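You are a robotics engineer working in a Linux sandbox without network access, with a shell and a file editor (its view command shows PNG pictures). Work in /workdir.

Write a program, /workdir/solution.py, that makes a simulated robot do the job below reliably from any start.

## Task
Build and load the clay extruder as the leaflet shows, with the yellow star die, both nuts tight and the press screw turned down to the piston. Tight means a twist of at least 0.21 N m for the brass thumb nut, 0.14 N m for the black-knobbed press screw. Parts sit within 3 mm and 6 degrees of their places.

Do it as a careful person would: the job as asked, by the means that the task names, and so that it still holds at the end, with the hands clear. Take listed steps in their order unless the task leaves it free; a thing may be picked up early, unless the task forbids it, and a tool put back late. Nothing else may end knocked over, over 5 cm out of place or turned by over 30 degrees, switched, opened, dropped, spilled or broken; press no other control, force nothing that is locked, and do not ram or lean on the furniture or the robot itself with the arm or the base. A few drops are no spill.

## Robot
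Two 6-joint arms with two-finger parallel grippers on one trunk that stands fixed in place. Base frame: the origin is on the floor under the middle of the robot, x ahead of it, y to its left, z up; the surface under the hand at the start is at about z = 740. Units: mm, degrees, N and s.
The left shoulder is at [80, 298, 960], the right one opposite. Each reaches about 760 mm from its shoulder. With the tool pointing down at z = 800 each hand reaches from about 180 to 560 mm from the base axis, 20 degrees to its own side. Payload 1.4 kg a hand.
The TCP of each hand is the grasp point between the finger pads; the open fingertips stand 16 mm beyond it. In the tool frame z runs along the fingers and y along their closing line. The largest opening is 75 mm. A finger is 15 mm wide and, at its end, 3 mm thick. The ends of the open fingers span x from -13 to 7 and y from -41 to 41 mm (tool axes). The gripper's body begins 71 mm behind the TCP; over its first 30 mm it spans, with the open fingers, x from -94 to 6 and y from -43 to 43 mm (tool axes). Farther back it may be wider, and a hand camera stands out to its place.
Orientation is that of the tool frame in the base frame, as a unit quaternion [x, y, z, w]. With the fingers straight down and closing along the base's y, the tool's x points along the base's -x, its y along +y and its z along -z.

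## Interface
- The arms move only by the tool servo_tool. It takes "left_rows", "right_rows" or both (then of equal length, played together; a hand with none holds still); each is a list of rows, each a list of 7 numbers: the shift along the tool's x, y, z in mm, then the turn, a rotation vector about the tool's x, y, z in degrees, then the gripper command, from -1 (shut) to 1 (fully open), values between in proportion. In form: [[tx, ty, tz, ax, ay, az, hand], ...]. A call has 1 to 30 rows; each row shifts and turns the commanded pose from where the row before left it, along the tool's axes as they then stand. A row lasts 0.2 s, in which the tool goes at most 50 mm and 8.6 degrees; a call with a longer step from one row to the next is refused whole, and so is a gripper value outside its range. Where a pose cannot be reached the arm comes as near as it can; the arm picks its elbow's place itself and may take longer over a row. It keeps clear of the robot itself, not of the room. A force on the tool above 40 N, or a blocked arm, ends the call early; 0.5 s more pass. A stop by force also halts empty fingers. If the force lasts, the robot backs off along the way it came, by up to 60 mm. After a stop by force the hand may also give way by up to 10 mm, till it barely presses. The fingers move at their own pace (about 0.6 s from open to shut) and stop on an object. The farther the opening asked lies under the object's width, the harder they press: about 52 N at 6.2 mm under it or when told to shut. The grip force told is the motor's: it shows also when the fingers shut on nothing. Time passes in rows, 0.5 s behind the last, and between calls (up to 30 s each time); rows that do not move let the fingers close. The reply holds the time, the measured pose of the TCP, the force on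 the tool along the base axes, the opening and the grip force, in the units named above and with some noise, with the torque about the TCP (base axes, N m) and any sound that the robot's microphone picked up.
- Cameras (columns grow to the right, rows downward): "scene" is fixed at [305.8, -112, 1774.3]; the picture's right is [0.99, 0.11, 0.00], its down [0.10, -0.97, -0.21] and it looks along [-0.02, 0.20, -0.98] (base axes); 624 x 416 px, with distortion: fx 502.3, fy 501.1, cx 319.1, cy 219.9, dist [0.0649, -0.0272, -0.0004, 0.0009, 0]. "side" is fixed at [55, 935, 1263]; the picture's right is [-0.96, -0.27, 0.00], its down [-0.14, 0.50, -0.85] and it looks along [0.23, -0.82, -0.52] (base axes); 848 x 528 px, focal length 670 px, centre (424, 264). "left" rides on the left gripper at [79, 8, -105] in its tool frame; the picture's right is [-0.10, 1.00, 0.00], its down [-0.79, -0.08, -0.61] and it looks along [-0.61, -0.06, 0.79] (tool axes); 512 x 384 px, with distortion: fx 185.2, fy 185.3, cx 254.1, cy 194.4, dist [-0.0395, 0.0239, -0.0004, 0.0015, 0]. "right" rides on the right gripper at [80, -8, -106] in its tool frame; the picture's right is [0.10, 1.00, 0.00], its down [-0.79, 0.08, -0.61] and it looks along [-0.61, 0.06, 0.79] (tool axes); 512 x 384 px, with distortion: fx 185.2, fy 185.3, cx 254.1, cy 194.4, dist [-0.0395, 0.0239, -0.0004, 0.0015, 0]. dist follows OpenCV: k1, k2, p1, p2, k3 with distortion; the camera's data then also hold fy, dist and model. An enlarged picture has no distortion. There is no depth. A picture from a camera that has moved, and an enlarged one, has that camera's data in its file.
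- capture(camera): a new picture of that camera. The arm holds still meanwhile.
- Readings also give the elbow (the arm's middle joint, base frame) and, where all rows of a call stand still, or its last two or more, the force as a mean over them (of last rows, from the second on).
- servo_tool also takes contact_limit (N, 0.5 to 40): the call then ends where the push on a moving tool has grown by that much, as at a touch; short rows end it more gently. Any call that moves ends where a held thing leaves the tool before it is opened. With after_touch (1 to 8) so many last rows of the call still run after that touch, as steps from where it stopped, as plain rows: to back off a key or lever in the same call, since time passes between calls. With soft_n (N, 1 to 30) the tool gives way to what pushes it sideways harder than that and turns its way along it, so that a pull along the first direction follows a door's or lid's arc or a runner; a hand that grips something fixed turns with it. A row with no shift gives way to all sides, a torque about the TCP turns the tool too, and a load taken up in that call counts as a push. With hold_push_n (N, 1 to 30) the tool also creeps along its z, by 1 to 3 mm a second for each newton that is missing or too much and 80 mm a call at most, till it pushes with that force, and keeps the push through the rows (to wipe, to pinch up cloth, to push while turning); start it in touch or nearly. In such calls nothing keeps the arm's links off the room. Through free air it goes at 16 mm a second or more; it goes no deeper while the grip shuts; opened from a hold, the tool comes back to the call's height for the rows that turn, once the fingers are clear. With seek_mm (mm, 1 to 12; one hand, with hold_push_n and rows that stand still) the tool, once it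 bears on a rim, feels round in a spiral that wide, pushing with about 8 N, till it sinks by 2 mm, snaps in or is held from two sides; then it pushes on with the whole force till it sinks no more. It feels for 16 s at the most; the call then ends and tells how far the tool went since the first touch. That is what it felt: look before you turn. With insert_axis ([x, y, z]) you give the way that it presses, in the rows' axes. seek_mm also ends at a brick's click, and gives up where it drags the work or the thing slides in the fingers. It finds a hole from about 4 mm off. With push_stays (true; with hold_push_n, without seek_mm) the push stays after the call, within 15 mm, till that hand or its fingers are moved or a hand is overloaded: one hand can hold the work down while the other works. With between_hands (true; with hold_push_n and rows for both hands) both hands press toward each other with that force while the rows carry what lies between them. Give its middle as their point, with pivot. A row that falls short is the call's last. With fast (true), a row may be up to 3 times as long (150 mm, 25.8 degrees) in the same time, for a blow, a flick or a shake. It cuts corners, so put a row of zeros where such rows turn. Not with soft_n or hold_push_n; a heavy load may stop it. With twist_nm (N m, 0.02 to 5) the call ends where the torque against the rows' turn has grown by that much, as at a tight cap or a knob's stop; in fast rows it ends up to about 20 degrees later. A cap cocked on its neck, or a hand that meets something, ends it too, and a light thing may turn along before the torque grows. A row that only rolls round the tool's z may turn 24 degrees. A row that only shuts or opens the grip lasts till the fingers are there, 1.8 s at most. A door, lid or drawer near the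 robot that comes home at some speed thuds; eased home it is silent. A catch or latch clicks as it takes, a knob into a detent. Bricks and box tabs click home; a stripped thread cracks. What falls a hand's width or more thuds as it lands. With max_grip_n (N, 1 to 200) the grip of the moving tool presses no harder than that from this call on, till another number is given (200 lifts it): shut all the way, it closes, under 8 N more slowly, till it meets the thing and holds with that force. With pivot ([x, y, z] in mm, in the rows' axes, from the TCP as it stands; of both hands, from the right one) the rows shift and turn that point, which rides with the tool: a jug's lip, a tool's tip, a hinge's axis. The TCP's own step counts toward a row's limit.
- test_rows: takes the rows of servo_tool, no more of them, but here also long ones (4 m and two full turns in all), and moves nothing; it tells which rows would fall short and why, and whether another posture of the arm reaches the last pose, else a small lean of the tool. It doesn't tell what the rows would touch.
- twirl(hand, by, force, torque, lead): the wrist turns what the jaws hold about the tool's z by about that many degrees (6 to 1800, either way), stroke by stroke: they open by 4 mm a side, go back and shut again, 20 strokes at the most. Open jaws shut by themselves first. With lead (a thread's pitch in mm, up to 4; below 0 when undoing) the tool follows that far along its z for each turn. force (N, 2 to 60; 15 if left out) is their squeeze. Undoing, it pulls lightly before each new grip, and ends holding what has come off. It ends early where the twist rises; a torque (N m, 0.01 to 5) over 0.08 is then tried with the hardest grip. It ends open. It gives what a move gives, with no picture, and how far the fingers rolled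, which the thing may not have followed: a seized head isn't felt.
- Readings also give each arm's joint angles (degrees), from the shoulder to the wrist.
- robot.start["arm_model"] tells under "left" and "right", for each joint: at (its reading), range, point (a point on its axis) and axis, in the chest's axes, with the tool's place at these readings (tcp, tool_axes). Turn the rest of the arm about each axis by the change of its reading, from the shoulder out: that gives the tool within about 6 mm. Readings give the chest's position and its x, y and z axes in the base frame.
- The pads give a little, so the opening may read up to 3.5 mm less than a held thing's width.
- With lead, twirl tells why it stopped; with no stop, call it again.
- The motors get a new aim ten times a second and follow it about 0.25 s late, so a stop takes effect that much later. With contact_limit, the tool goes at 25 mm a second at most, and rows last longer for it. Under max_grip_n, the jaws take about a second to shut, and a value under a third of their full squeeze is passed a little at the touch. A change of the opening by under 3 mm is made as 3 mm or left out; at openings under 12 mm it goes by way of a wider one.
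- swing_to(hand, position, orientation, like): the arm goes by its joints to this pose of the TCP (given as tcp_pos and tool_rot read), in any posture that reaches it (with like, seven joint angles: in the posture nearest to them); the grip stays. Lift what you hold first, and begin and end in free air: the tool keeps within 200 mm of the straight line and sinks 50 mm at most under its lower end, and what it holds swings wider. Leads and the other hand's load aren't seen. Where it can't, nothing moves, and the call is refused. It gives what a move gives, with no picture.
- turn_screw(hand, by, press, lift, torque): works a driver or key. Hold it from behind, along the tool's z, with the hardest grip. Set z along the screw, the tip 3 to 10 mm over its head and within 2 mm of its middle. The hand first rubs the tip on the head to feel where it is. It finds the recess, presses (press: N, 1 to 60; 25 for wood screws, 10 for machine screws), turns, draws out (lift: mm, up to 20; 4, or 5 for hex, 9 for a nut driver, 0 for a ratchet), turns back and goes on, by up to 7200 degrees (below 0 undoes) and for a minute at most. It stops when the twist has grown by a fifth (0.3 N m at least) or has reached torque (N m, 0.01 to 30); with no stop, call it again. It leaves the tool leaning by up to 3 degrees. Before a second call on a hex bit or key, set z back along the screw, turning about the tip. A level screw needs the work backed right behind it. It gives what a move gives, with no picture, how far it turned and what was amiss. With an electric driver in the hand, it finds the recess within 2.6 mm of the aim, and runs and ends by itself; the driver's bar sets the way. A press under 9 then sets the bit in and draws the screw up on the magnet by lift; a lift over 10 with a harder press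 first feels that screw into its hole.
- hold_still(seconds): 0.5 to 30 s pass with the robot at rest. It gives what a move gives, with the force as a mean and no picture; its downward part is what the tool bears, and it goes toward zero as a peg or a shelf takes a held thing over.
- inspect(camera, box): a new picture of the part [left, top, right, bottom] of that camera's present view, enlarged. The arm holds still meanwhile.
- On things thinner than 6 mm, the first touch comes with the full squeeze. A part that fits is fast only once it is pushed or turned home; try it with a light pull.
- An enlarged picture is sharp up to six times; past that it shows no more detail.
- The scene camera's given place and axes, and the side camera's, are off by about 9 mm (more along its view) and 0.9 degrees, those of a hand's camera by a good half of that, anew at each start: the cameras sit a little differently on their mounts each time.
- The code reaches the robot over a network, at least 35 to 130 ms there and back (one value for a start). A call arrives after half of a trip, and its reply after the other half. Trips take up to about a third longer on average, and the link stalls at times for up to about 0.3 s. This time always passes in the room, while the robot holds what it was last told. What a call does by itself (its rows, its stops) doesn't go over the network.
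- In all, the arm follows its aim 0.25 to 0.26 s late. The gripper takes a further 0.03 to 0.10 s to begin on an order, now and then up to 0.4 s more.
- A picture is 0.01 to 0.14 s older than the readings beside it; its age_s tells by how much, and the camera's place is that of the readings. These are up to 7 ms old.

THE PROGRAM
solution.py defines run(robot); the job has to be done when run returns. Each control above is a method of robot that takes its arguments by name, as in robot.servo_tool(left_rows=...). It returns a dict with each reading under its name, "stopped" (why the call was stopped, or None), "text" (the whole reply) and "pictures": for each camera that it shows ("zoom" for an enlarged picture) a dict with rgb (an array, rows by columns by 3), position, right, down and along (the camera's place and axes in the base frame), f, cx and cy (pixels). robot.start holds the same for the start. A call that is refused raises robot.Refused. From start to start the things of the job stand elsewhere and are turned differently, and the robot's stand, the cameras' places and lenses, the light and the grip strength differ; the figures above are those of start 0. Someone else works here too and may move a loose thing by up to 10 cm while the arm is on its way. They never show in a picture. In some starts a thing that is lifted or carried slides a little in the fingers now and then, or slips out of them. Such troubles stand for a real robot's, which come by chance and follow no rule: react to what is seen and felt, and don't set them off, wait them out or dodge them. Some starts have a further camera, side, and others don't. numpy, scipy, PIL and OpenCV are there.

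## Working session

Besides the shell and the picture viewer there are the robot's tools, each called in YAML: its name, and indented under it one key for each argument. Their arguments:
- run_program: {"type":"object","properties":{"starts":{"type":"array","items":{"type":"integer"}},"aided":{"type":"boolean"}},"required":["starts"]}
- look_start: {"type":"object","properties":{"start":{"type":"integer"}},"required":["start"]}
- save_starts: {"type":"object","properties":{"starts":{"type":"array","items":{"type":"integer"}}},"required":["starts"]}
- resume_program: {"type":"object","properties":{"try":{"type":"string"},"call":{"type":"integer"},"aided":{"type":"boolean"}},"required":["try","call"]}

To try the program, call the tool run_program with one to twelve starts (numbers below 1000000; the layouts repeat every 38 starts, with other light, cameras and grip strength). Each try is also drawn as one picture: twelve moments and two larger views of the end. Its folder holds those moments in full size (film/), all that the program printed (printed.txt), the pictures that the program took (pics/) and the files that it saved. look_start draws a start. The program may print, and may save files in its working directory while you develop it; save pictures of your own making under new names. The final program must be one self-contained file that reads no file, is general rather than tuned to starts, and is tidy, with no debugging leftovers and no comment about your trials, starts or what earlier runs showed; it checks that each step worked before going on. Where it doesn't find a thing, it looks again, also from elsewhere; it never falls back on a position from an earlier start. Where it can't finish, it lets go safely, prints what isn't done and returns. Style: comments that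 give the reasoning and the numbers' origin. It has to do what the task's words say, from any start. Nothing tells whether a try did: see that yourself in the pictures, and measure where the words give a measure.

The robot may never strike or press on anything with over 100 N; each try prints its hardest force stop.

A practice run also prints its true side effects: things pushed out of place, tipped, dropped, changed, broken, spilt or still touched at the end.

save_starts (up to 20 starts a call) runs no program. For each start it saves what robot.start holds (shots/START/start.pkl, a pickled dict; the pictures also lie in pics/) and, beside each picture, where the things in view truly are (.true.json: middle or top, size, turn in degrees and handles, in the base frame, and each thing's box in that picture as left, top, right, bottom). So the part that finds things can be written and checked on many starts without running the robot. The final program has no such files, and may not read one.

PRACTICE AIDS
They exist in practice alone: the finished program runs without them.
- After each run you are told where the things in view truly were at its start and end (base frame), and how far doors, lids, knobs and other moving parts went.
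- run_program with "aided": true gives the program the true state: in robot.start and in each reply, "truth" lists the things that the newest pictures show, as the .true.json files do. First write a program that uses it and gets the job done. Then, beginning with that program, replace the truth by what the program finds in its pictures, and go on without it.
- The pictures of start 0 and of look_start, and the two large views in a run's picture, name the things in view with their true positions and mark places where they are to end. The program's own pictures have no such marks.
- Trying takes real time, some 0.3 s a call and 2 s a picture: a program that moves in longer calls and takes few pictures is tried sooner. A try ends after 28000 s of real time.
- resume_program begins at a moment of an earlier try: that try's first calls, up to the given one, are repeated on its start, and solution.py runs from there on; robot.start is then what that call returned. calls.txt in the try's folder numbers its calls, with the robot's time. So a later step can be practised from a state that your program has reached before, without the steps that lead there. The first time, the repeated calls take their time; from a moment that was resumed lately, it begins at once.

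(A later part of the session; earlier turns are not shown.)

```bash
cd /workdir && ls src dev && wc -l src/*.py && cat build.py
```

```text
dev:
__pycache__
base0.py
cal1.py
cal2.py
cal3.py
cal4.py
cal5.py
cal6.py
dims.py
ed.py
ext.py
grip1.py
kin.py
lg.py
mont.py
off.py
old_80_job.py.txt
parts0.py
parts1.py
parts2.py
plot.py
refine.py
resume.txt
slips.py
sv.py
t_aided.py
t_common.py
t_exp1.py
t_exp2.py
t_exp3.py
t_exp4.py
t_exp5.py
t_exp6.py
t_exp7.py
t_run.py
t_x.py
tck.py
tcl.py
tfb.py
tmap.py
tper.py
tplan.py
trm.py
trt.py
tsv.py
tsv.sh
vis.py

src:
00_head.py
10_poses.py
20_shapes.py
30_vision.py
40_arm.py
45_hand.py
50_parts.py
60_plan.py
70_scene.py
80_job.py
90_run.py
    18 src/00_head.py
    84 src/10_poses.py
   258 src/20_shapes.py
   195 src/30_vision.py
   336 src/40_arm.py
    66 src/45_hand.py
   304 src/50_parts.py
   140 src/60_plan.py
   178 src/70_scene.py
   847 src/80_job.py
    13 src/90_run.py
  2439 total
"""build.py [final | tail.py ...]: joins src/*.py into dev/ext.py; solution.py = that plus optional dev tails. final strips say()/checkpoint() lines."""
import glob,sys,re
src=''.join(open(f).read() for f in sorted(glob.glob('/workdir/src/*.py'))).rstrip()+'\n'
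open('/workdir/dev/ext.py','w').write(src)
if len(sys.argv)>1 and sys.argv[1]=='final':open('/workdir/solution.py','w').write(re.sub(r'(?m)^ *(say|checkpoint)\(.*\n','',src))
elif len(sys.argv)>1:open('/workdir/solution.py','w').write(src+'\n\n'+''.join(open('/workdir/dev/'+t).read() for t in sys.argv[1:]))
```

```bash
cd /workdir && cat src/80_job.py
```

```text
# -------------------------------------------------------------------- the job

class Job:
    def __init__(self, robot):
        self.robot = robot
        self.arms = [Arm(robot, name) for name in SHOULDERS]
        self.fixtures = [Thing(PLATFORM), Thing(Shape(Box(400, 900, 700, 905, x=600)))]
        self.loose, self.built, self.clutter = [], [], []
        self.doubted, self.cleared = [], []     # where parts were missed, and the kinds that were moved aside
        self.leg, self.gripped = None, None     # how the part in the hand was taken, and how it sat then
        self.aimed_at, self.inserting = None, False
        self.stand = self.scene_camera = self.surveyed = None

    def things(self, but=None):
        return [t for t in (*self.fixtures, *self.clutter, *self.loose, *self.built) if t is not but]

    def travel(self, arm, goal, margin=20):
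        path = free_path(arm, goal, [GROUND, *self.things()], arm.held, margin)
        if len(path) == 1:
            arm.go(goal, pace=28 if arm.held else 42)
        else:
            arm.follow(path, pace=28 if arm.held else 42)

    def park(self, arm):
        """Swings the arm out to its side, clear of the other arm and of the scene camera's view."""
        goal = np.array([85 if arm.name == "left" else -85, -5, 12, -14, 0, 0])
        if abs(goal - arm.q).max() > 5:
            self.travel(arm, goal)

    def only(self, arm):
        for other in self.arms:
            if other is not arm:
                self.park(other)

    def find_bench(self):
        for arm in sorted(self.arms, key=lambda arm: -abs(arm.tool[1, 3])):
            self.park(arm)
        self.scene_camera, base = find_bench(self.robot)
        self.fixtures = [Thing(Shape(BLOCK)), Thing(PLATFORM, base)]
        self.stand = Thing(STAND)
        self.built = [self.stand]
        for arm in self.arms:
            arm.model.given_shoulder = base @ SHOULDERS[arm.name]
            arm.model.update()

    def lookouts(self, arm, points):
        """Random postures from which the hand's camera sees all the points, each with the room round it."""
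        toward = apply(inv(arm.model.shoulder), points.mean(0))
        middle = np.array([np.degrees(np.arctan2(toward[1], toward[0])), 30, 10, -17, 0, 0])
        for q in middle + np.random.default_rng(1).uniform(-1, 1, (2500, 6)) * (35, 40, 45, 33, 30, 80):
            q[3] -= q[1] + q[2]     # drawn as the hand's pitch
            seen = apply(inv(arm.model.frames(q, 0)[6] @ arm.model.mount), points)
            # The hand camera sees 54 degrees to the sides and 46 up; the fingers fill its lower part.
            if (room(q) > 10 and (abs(seen[:, 0]) < seen[:, 2]).all() and norm(seen.mean(0)) < 520
                    and (abs(seen[:, 1] + .25 * seen[:, 2]) < .6 * seen[:, 2]).all()):
                yield q, gap(arm, q, [GROUND, *self.things()], enough=80)

    def calibrate(self, arm):
        """Looks at the stand from postures that tell most about the arm's errors."""
        self.only(arm)
        postures = [(q, room_left, arm.model.camera(q, 0)[1]) for q, room_left in self.lookouts(arm, STAND.corners)]
        for _ in range(min(14, len(postures))):
            known = len(arm.model.records)
            if known >= 8:
                return
            margin = 35 if known else 75    # before the first picture the hand may be 40 mm off

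            def worth(posture):
                q, room_left, slopes = posture
                gain = np.linalg.slogdet(arm.model.REST + slopes @ arm.model.cov @ slopes.T)[1]
                return gain - abs(q - arm.q).max() / 50 - 100 * (room_left < margin)

            q = postures.pop(int(np.argmax([worth(p) for p in postures])))[0]
            self.travel(arm, q, margin=30 if known else 60)
            sight = arm.look(self.loose, None, Shape(Box(75, 110, 0, ROD_TOP + 20)).corners)
            found = sight.find_camera(wide=known < 4)
            if found.score > .4 and found.count > 30:
                gained = np.linalg.inv(found.cov) - np.linalg.inv(sight.doubt)
                arm.model.learn(arm.q, arm.trail, found.pose, gained)
        raise Setback(f"the {arm.name} camera does not find the stand")

    def missing(self):
        """The kinds of the parts that are neither built in nor known to lie about."""
        kinds = [step.kind for step in STEPS]
        for part in (*self.built[1:], *self.loose):
            kinds.remove(part.kind)
        return kinds

    def doubts(self, spot):
        """How often a close look has missed a part at that spot."""
        return sum(norm((spot - other)[:2]) < 12 for other in self.doubted)

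    def overview(self):
        for arm in self.arms:
            self.park(arm)
        return zoom(self.robot, "scene")

    def unmoved(self, things, view):
        """Those things that look the same in the scene camera's view as at the last survey, or are hidden."""
        kept = []
        for thing in things:
            before, points = self.surveyed.tone, apply(thing.place, thing.shape.skin)
            change = norm(view.tone * np.median(before / view.tone, (0, 1)) - before)[..., None]
            pixels = view.project(apply(inv(self.scene_camera), points))
            shown = view.shows(pixels)
            for built in self.built:
                shown &= ~built.shape.hides(apply(inv(built.place), points), (inv(built.place) @ self.scene_camera)[:3, 3])
            # Grain changes the tone by less than 1.
            say('   change', getattr(getattr(thing, 'kind', 0), 'name', 'clutter'), (view.sample(change, pixels)[shown] > 1.5).sum() / max(shown.sum(), 1), np.percentile(view.sample(change, pixels), 70))
            if (view.sample(change, pixels)[shown] > 1.5).sum() <= .3 * shown.sum():
                kept.append(thing)
        return kept

    def anything_moved(self):
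        things = self.loose + self.clutter
        return self.unmoved(things, self.overview()) != things

    def survey(self, wanted=None):
        """Finds the loose things anew. For a wanted part that the scene camera misses, the hands look round."""
        whole = self.overview()
        tiles = [Shape(Box(120, 110, TABLE, 40, x, y)).corners for y in range(-400, 401, 200) for x in (-120, 100)]
        survey = Survey([whole, *map(self.scene_view, tiles)], self.scene_camera, self.stand)
        self.loose = [part for part in self.loose if part.perched or self.unmoved([part], whole)]
        self.clutter, self.surveyed = survey.find_clutter(), whole
        self.add_parts(survey)
        for base in (self.stand, self.fixtures[0]):
            if wanted in self.missing():
                self.seek_on(base, wanted, survey)
        for x, y in product((-90, 130), (0, 200, -200, 400, -400)):
            if wanted not in self.missing() or any(part.kind is wanted for part in self.loose):
                return
            self.look_round(self.arms[y < 0], x, y)

    def scene_view(self, points):
        return zoom(self.robot, "scene", apply(inv(self.scene_camera), points), 1)

    def view_from(self, arm, eye, region):
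        """Brings the hand's camera as near to the eye point as it gets with the region in view, if at all."""
        postures = [q for q, room_left in self.lookouts(arm, region) if room_left > 40]
        if postures:
            self.only(arm)
            self.travel(arm, min(postures, key=lambda q: norm(arm.model.camera(q, 0)[0][:3, 3] - eye)))
        return bool(postures)

    def look_round(self, arm, x, y):
        """Seeks the missing parts about a spot, with a hand's camera from straight above."""
        region = Shape(Box(100, 100, TABLE, 0, x, y)).corners
        if self.view_from(arm, (x, y, 300), region):
            quarters = [(region + corner * (1, 1, 0) + (0, 0, 20)) / 2 for corner in region[region[:, 2] == 0]]
            sight = arm.look([], None, *quarters)
            self.add_parts(Survey(sight.views, sight.camera, self.stand))

    def seek_on(self, base, kind, survey):
        """Seeks a part that may have landed on the base or against it, from above and from both sides."""
        things, region, relief = self.things(), base.surround(25), Relief(self.things())
        spots = grid(region.min(0), region.max(0), 4.5)
        spots[:, 2] = relief.under(spots) + 10
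        spots = spots[[survey.share(kind.colour, spot + kind.disc) > .3 for spot in spots]]
        if len(spots) == 0:
            return
        region = Shape(Box(*np.ptp(spots, axis=0)[:2] / 2 + 30, 0, spots[:, 2].max() + 30,
                           *(spots.min(0) + spots.max(0))[:2] / 2)).corners
        sights = [Sight([self.scene_view(region)], self.scene_camera, spread(.7, .02), things)]
        for arm, side in zip(self.arms, (1, -1)):
            if self.view_from(arm, base.middle * (1, 1, 0) + (-140, 150 * side, 340), region):
                sights.append(arm.look([GROUND, *things], region))
        fits = rummage(sights, kind, spots, relief)
        say('SEEK', kind.name, len(spots), len(sights), [(round(float(f.score), 2), round(f.count), apply(f.pose, kind.head).round(), round(lean(f.pose))) for f in fits[:4]], dump(locals()))
        for found in fits:
            part = Part(kind, found.pose, perched=True)
            if (found.score > .33 and self.doubts(part.middle) < 2
                    and survey.share(kind.colour, apply(part.place, kind.inside)) > .4):
                # A slug that has fallen into the barrel is where it belongs, and can't be taken out.
                home = kind is SLUG and self.built[-1].distance(part.middle[None]) < -5
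                (self.built if home else self.loose).append(part)
                return

    def add_parts(self, survey):
        for thing in self.things():
            survey.claim(thing, 20 if thing is self.stand else TABLE)
        # What has twice proved to be no part is passed over.
        survey.spots = [spot for spot in survey.spots if self.doubts(spot) < 2]
        self.loose += survey.find_parts(self.missing(), [self.fixtures[0], *self.built, *self.loose])
        say('SURVEY', [(p.kind.name, p.place[:3, 3].round(), round(lean(p.place))) for p in self.loose], len(self.clutter))

    def stack_before(self, step):
        """The parts of all earlier steps, at their seats."""
        number = next(n for n, other in enumerate(STEPS) if other is step)
        return [Thing(s.kind.shape, self.stand.place @ s.spot @ shift(z=s.seat)) for s in STEPS[:number]]

    def resting_sites(self, kind, place, things):
        """For each arm, the ways to take a part from a place or lay it there."""
        return [Site(arm, kind, place, self.lift_for(kind, place), things, self.play(place),
                     steepest=100 if self.over_stand(place) else 61) for arm in self.arms]

    def seat_sites(self, step, things):
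        """The ways to hold a part at its seat. At the end of the arms' reach no grip
        clears the rods all the way down, and the holder must slide the rest by itself."""
        for arm, early in product(self.arms, (0, 14, 28) if step.kind is HOLDER else (0,)):
            height = step.release + early
            site = Site(arm, step.kind, self.stand.place @ step.spot @ shift(z=height), max(ROD_TOP + 12 - height, 25),
                        things, play=3, slant=30, steepest=100, turns=2 * bool(step.kind.pitch))
            blind = (site.tools @ arm.model.mount)[..., 2, 2] > .2      # the camera looks up, away from the stand
            site.costs += early / 2 + 10 * blind
            yield site

    def route(self, part, step, things, aside=False, clear_of=()):
        """The first leg of the cheapest way to the seat and whether it is the only one, or None.

        A part that is only moved aside for now must stay within reach when its step comes.
        A leg costs about 5; laying the part down on the way is counted as 8 more.
        """
        starts = self.resting_sites(part.kind, part.place, things)
        things = things + (self.stack_before(step) if aside else [])
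        ends = list(self.seat_sites(step, things))
        way, least = None, 60
        for start, end in () if aside else product(starts, ends):
            if leg := best_leg(start, end, least):
                way, least = (leg, True), leg.cost
        detours = []
        for place in self.free_spots(part, [*things, *clear_of]) if least > 14 else ():
            stops = self.resting_sites(part.kind, place, things)
            for start, stop in zip(starts, stops):
                if first := best_leg(start, stop, least - 9):
                    for again, end in product(stops, ends):
                        if second := best_leg(again, end, least - 8 - first.cost):
                            way, least = (first, False), first.cost + second.cost + 8
                    detours.append((-first.cost - lean(place) / 10, (first, False)))
        if not way and detours and lean(part.place) > 45:       # a tipped part may need more legs
            return best(detours, 1)[0]
        return way

    def over_stand(self, place):
        return (abs(apply(inv(self.stand.place), place[:3, 3])[:2]) < STAND.high[:2] + 5).all()

    def play(self, place):
        """By how much the fingers must open beyond a part's width; the rods leave them little room."""
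        return 4 if self.over_stand(place) else 7

    def lift_for(self, kind, place):
        """How far a part must be lifted before it may be carried off, or the hand to be clear of it."""
        heights = apply(place, kind.shape.corners)[:, 2]
        return max(HOVER, np.ptp(heights) - 60, (ROD_TOP + 10 - heights.min()) * self.over_stand(place))

    def free_spots(self, part, things):
        """Places on the board, well clear of all else, where a part could be laid down."""
        kind, tipped = part.kind, lean(part.place)
        flat = [Rz(yaw) for yaw in range(0, 1 if kind.round else 180, 45)]
        rests = [] if kind is SCREW else list(flat)
        if kind.round and tipped > 45:
            rests += [Rz(yaw) @ kind.side for yaw in range(0, 180 if kind.two_ended else 360, 45)]
        if tipped > 135 and not kind.two_ended:
            rests += [T @ Rx(180) for T in flat]
        if kind in (HOLDER, YOKE) and tipped > 135:     # it is turned over by way of its end
            rests += [Rz(yaw) @ Ry(90) for yaw in range(0, 360, 45)]
        for rest in rests:
            rest = settled(kind, shift(-120) @ rest, self.stand)
            for x, y in product((-160, -120, -80, -10, 60), range(-270, 271, 60)):
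                place = shift(*(x, y) - apply(rest, kind.head)[:2]) @ rest
                skin = apply(place, kind.shape.skin[::3])
                if (BOARD.distance(skin * (1, 1, 0) - (0, 0, 6)).max() < -5 and norm(place[:3, 3] - part.place[:3, 3]) > 60
                        and clearance(np.c_[skin, 0 * skin[:, 0]], things) > 18):
                    yield place

    def slide(self, arm, T, stride=25):
        """Takes the tool straight up or down to T, in strides that each correct the one before.
< truncated lines 268-553 >
... yaw = heading(would) if part.kind.round else round(heading(would) / alike) * alike
        return place @ Rz(yaw) @ inv(part.place)

    def feel_in(self, arm, mouth, depth, reach=2.5):
        """Slides the held part to and fro over the mouth, pressing lightly; tells whether it sank in.

        The sweeps run along the arm's reach, each a little further to one side. The hand's height
        is known to 2 mm only, so over a shallow seat it first touches the rim to learn it.
        """
        part, axes = arm.held, arm.axes_at(mouth)

        def foot():
            return (inv(axes) @ arm.tool @ part.place)[:3, 3]

        def press(spot, force, rows):
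            tool = self.aim(arm, self.leg.end, pose(mouth[:3, :3], apply(axes, spot)))
            arm.bear(tool, axes[:3, :3] @ force, part.place[:3, 3], rows)
            say('  press', np.array(spot), np.array(force), 'foot', foot(), 'turn', untwist(tool @ inv(arm.tool))[3:], np.array(arm.reply['ft_force']))
            if norm(foot()[:2]) > (8.5 if part.kind in (SPACER, NUT) else 13):
                raise Setback(f"the {part.kind.name} slid off its seat")
            return foot()[2]

        if depth < SHALLOW:
            sunk = max(press((-RIM, 0, -5), (0, 0, 0), 5), -1.5) - .55 * depth
        else:
            sunk = -3
            if foot()[2] < sunk or press((0, 0, -6.5), (0, 0, 0), 5) < sunk:
                return True
        drag, way = (.6, 1) if depth < SHALLOW else (.3, -np.sign(foot()[0]))
        for sweep, side in enumerate(np.array((0, 1, 1, -1, -1, 2, 2, -2, -2, 0)) * reach / 3):
            end = reach * min(1 + sweep / 4, 1.6)
            for push in range(4):
                x, y, _ = foot()
                if press((way * end, 1.6 * side - .6 * y, -1), (way * drag, 0, -2.5), 3 if push else 5) < sunk:
                    return True
                if way * foot()[0] > .5 * end or drag == 3:
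                    break
                drag = min(drag + (.15 if way * (foot()[0] - x) > 2.5 else .5), 3)     # once sliding, it runs on
            drag, way = .65 * drag + .25, -way
        return False

    def lower(self, arm, seat, goal, force):
        """Lets the held part down to a height over its seat, and there draws it toward the middle."""
        part, pull = arm.held, np.zeros(2)

        def foot():
            return (inv(seat) @ arm.tool @ part.place)[:3, 3]

        for _ in range(14):
            before = foot()[2]
            to = max(goal, before - 16)
            push = seat[:3, :3] @ (*pull, -force * (to == goal))
            arm.bear(self.aim(arm, self.leg.end, seat @ shift(z=to)), push, part.place[:3, 3],
                     int(abs(before - to) / 4) + 2)
            say('  lower', to, pull, foot(), np.array(arm.reply['ft_force']))
            if foot()[2] > to + (6 if to > goal else 2.6):
                if not self.feel_in(arm, seat @ shift(z=max(foot()[2], goal + 5.6)), 6, 1.5):
                    if foot()[2] < goal + 5:    # perhaps it has only slid in the fingers; a look will tell
                        return
                    break
            elif to == goal:
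                if norm(foot()[:2]) < 1 or norm(pull) > 1:
                    return
                pull -= .7 * foot()[:2] / norm(foot()[:2])
        raise Setback(f"the {part.kind.name} jams")

    def catch_thread(self, arm, seat):
        """Turns the held part a little, since it would tip off if let go before. A light pull tests it."""
        part = arm.held
        axis = seat @ shift(z=(inv(seat) @ arm.tool @ part.place)[2, 3])
        tools = [axis @ Rz(-yaw) @ inv(axis) @ self.aim(arm, self.leg.end, axis) for yaw in range(0, 26, 5)]
        arm.bear(tools[0], (0, 0, -2.5), part.place[:3, 3], 4)
        say('  centred', (inv(seat) @ arm.tool @ part.place)[:3, 3])
        arm.follow([arm.joints(tool) for tool in tools[1:]], pace=10, push=2)
        low = arm.tool[2, 3]
        arm.bear(shift(z=8.5) @ tools[-1], (0, 0, 0), PADS, 4)
        say('  pull', (inv(seat) @ axis)[:3, 3], (inv(seat) @ arm.tool @ part.place)[:3, 3], arm.tool[2, 3] - low)
        if arm.tool[2, 3] > low + 3:
            raise Setback(f"the {part.kind.name} does not catch its thread")
        arm.bear(tools[-1], (0, 0, 0), PADS, 3)

    def insert(self, step):
        arm = self.leg.arm
        part, top = arm.held, max(ROD_TOP + 12, step.release + 25)
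        seat, depth = self.stand.place @ step.spot, step.entry - step.release
        release = (inv(seat) @ self.leg.end @ inv(part.kind.grips[self.leg.grip]))[2, 3]

        def at(z):
            return self.aim(arm, self.leg.end, seat @ shift(z=z))

        extra = next((dz for dz in (14, 7) if strain(arm.rough_joints(at(top + dz))) < 8), 0)
        self.travel(arm, arm.joints(at(top + extra)))
        self.check_hand(arm)
        seat = self.find_seat(arm, step)
        if top > step.entry + 20:
            arm.settle(at(top), (2.5, 1.5, 5), part.place)
            self.slide(arm, at(step.entry + 12))
            self.check_hand(arm)
            seat = self.find_seat(arm, step)
        aside = arm.axes_at(seat)[:3, 0] * -RIM * (depth < SHALLOW)
        arm.settle(shift(*aside) @ at(step.entry + 6), (2.5, .7, 4), part.place)
        entered = self.feel_in(arm, seat @ shift(z=step.entry), depth)
        if entered and step.entry > ROD_NECK > step.release:
            entered = self.feel_in(arm, seat @ shift(z=ROD_NECK), 6, 1.5)
        if part.kind.pitch:
            self.catch_thread(arm, seat)
        elif entered or depth < SHALLOW:    # in a shallow seat it can't fall, and a look will tell
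            self.lower(arm, self.stand.place @ step.spot, release, 1.5 * (release < step.seat + 3))
        else:
            raise Setback(f"the {part.kind.name} does not go in")
        tool = arm.tool
        self.leave(arm)
        self.slide(arm, shift(z=25) @ tool)
        self.confirm(arm, part, step)
        self.slide(arm, shift(z=max(25, top - release - 10)) @ tool, 35)

    def confirm(self, arm, part, step):
        """Counts the part as built in, if a picture shows it at its seat."""
        seat = step.spot @ shift(z=step.release if part.kind.pitch else step.seat)
        left = inv(self.stand.place @ seat) @ part.place
        part.place = self.stand.place @ seat @ shift(*left[:2, 3]) @ Rz(heading(left))
        sight = self.find_stand(arm, part.surround(12))
        found = sight.find(part.shape, part.place, spread(1.5, 1.5, 1.5, 2, 2, 1 + part.kind.spin), part, wide=True)
        if found.count > 20 and found.score < .4:
            askew = sight.find(part.shape, part.place, spread(4, 4, 3, 15, 15, 1 + part.kind.spin), part, wide=True)
            found = askew if askew.score > found.score + .1 else found
        off = inv(self.stand.place @ seat) @ found.pose
        say('placed', part.kind.name, arm.width, found.score, found.count, untwist(off))
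        part.place = found.pose
        if found.count > 20:        # the barrel may hide the slug
            if found.score < .25:
                self.loose.remove(part)
                raise Setback(f"the {part.kind.name} did not stay at its seat")
            slack = 2.5 if part.kind.pitch or part.kind is SLUG else 1
            if norm(off[:2, 3]) > 2.8 * slack or abs(off[2, 3]) > 2 * slack or lean(off) > 2.5 * slack:
                raise Setback(f"the {part.kind.name} does not sit right")
        self.loose.remove(part)
        self.built.append(part)
        part.place = self.stand.place @ seat @ Rz(heading(off) if part.kind.round else 0)

    def plan_strokes(self, part):
        """The arm and the grip that best turn the part, and the headings of one stroke."""
        kind, plans = part.kind, []
        for arm in self.arms:
            site = Site(arm, kind, shift(*part.place[:3, 3]) @ shift(z=-6), 25, self.things(part),
                        play=12, slant=42, steepest=100)
            if stroke := best_stroke(site, np.flatnonzero(kind.widths == kind.width), STROKE // 15):
                plans.append((stroke[0] + 2 * (arm is not self.leg.arm), arm, *stroke[1:]))
        if not plans:
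            raise Setback(f"no hand can turn the {kind.name}")
        cost, arm, grip, first = min(plans, key=lambda plan: plan[0])
        say('STROKES', arm.name, cost, untwist(kind.grips[grip] @ DOWN), first)
        return arm, kind.grips[grip], np.linspace(first, first - STROKE, 17)

    def thread(self, step):
        """Turns the part down stroke by stroke till it meets its seat, and tightens it."""
        part, kind = self.built[-1], step.kind
        arm, grip, headings = self.plan_strokes(part)

        def tool(yaw):
            return shift(*part.place[:3, 3]) @ Rz(yaw) @ grip

        def height():
            """Finds the part anew, since each stroke may push the loose stand a little."""
            found = self.look_at(arm, part).find(part.shape, part.place, spread(1.5, 1.5, 1.5, .3, .3, kind.spin),
                                                 part, wide=True)
            say('STROKE seen', found.score, untwist(inv(self.stand.place @ step.spot) @ found.pose))
            if found.score < .3:
                if self.doubts(part.middle):    # missed twice: it has come off
                    self.built.pop()
                self.doubted.append(part.middle)
                raise Setback(f"the {kind.name} is not on its thread")
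            part.place = shift(*found.pose[:3, 3]) @ Rz(heading(found.pose))
            return part.place[2, 3] - self.stand.place[2, 3] - step.seat

        self.only(arm)
        arm.opening = kind.width + 14
        self.travel(arm, arm.joints(tool(headings[0]) @ shift(z=-42)))
        height()
        arm.settle(tool(headings[0]) @ shift(z=-25), (3, 2, 5), tries=2)
        arm.go(arm.joints(tool(headings[0])), pace=12)
        arm.settle(tool(headings[0]), (2, 2, 2.5), tries=2)
        stalled = False
        for _ in range(int(2 * 360 / STROKE * (step.release - step.seat) / kind.pitch)):
            above = height()
            if stalled and above < 1.8:
                break
            arm.grip(0, max_grip_n=kind.turning_grip)
            path = [arm.joints(tool(yaw)) for yaw in headings]
            try:
                arm.follow(path[1:], pace=14, push=1.5 * (above > step.release - step.seat - 3), twist_nm=.15)
                stalled = False
            except Setback as e:
                say('   stop', e)
                stalled = True
            say('    end', (arm.tool @ inv(grip) - part.place)[:3, 3], heading(arm.tool @ inv(grip)) - headings[0], arm.width, np.array(arm.reply['ft_force']), np.array(arm.reply['ft_torque']))
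            arm.grip(kind.width + 14)
            done = int(np.argmin([norm(q - arm.q) for q in path]))
            arm.follow(path[:max(done, 1)][::-1], pace=14)
        else:
            raise Setback(f"the {kind.name} does not come down")
        checkpoint(self, 'threaded')
        self.tighten(arm, part, [tool(yaw) for yaw in np.arange(headings[2], headings[-1], -1)])
        arm.go(arm.joints(arm.tool @ shift(z=-42)), pace=12)

    def tighten(self, arm, part, tools):
        """Turns on in small steps, with the hardest grip, until the twist is enough."""
        arm.go(arm.joints(tools[0]), pace=10)
        arm.settle(tools[0], (2, 2, 2.5), tries=2)
        arm.grip(0, max_grip_n=200)
        for before, tool in zip(tools, tools[1:]):
            q = arm.joints(tool)
            step = 10 * (q - arm.joints(before))
            arm.send([arm.lead(q, step)])
            torque = arm.twist_on(apply(part.place, part.kind.head), step)[5]
            say('   tight', torque, heading(arm.tool @ inv(tools[0])), arm.width, np.array(arm.reply['ft_force']), np.array(arm.reply['ft_torque']))
            if torque > part.kind.tight:
                break
        self.let_go(arm)
        if torque < part.kind.tight:
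            raise Setback(f"the {part.kind.name} does not get tight")

    def back_off(self, arm):
        """Takes the hand straight up, till it and its load are above what stands near."""
        points = [apply(arm.tool, (0, 0, FINGER_Z[-1]))]
        if arm.held:
            points += list(apply(arm.tool @ arm.held.place, arm.held.shape.corners))
        tops = [apply(t.place, t.shape.corners)[:, 2].max() for t in (*self.loose, *self.built)
                if norm(t.middle[:2] - points[0][:2]) < t.shape.reach + 50]
        rise = max(tops, default=30) + 12 - np.min(points, 0)[2]
        if rise > 3:
            self.lift(arm, rise)

    def recover(self, keep):
        """Frees both hands after a setback. A part that is still held is kept, or else put back."""
        for arm in self.arms:
            if arm.held and not arm.grips(arm.held.kind.widths[self.leg.grip]):
                arm.held = None
            if not arm.held and arm.opening == 0:
                self.let_go(arm)
            try:
                self.back_off(arm)
            except Stuck:
                if not arm.held:
                    raise
                self.leave(arm)
                self.back_off(arm)
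            if arm.held and not keep:
                self.set_down(arm, self.leg.start)

    def carry_out(self, number, step):
        """Does one of the leaflet's steps, and starts it over after each setback."""
        for attempt in range(10):
            try:
                self.aimed_at = None
                if attempt:
                    self.recover(keep=attempt % 2 and self.inserting)
                due, holding = len(self.built) <= number, any(arm.held for arm in self.arms)
                if not holding and (attempt or self.anything_moved()):
                    self.survey(step.kind if due else None)
                if due:
                    if not holding:
                        self.inserting = False
                        self.fetch(step)
                    self.inserting = True
                    self.insert(step)
                    self.aimed_at = None
                if step.kind.pitch:
                    self.thread(step)
                return True
            except Setback as trouble:
                print(f"Setback with the {step.kind.name}: {trouble}.")
                say('SETBACK', trouble)
                if self.aimed_at is not None:
                    self.leg.arm.failures.append(self.aimed_at)
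        return False

    def prepare(self):
        self.find_bench()
        self.survey()
        for arm in self.arms[::-1]:
            self.calibrate(arm)
        self.fixtures[1].place = arm.model.shoulder @ inv(SHOULDERS[arm.name])
        checkpoint(self, 'prepared')

    def finish(self):
        """Puts down what is still held and takes both hands clear."""
        for _ in range(3):
            try:
                self.recover(keep=False)
                for arm in self.arms:
                    self.park(arm)
                return
            except Setback as trouble:
                print(f"Setback while clearing the hands: {trouble}.")
```

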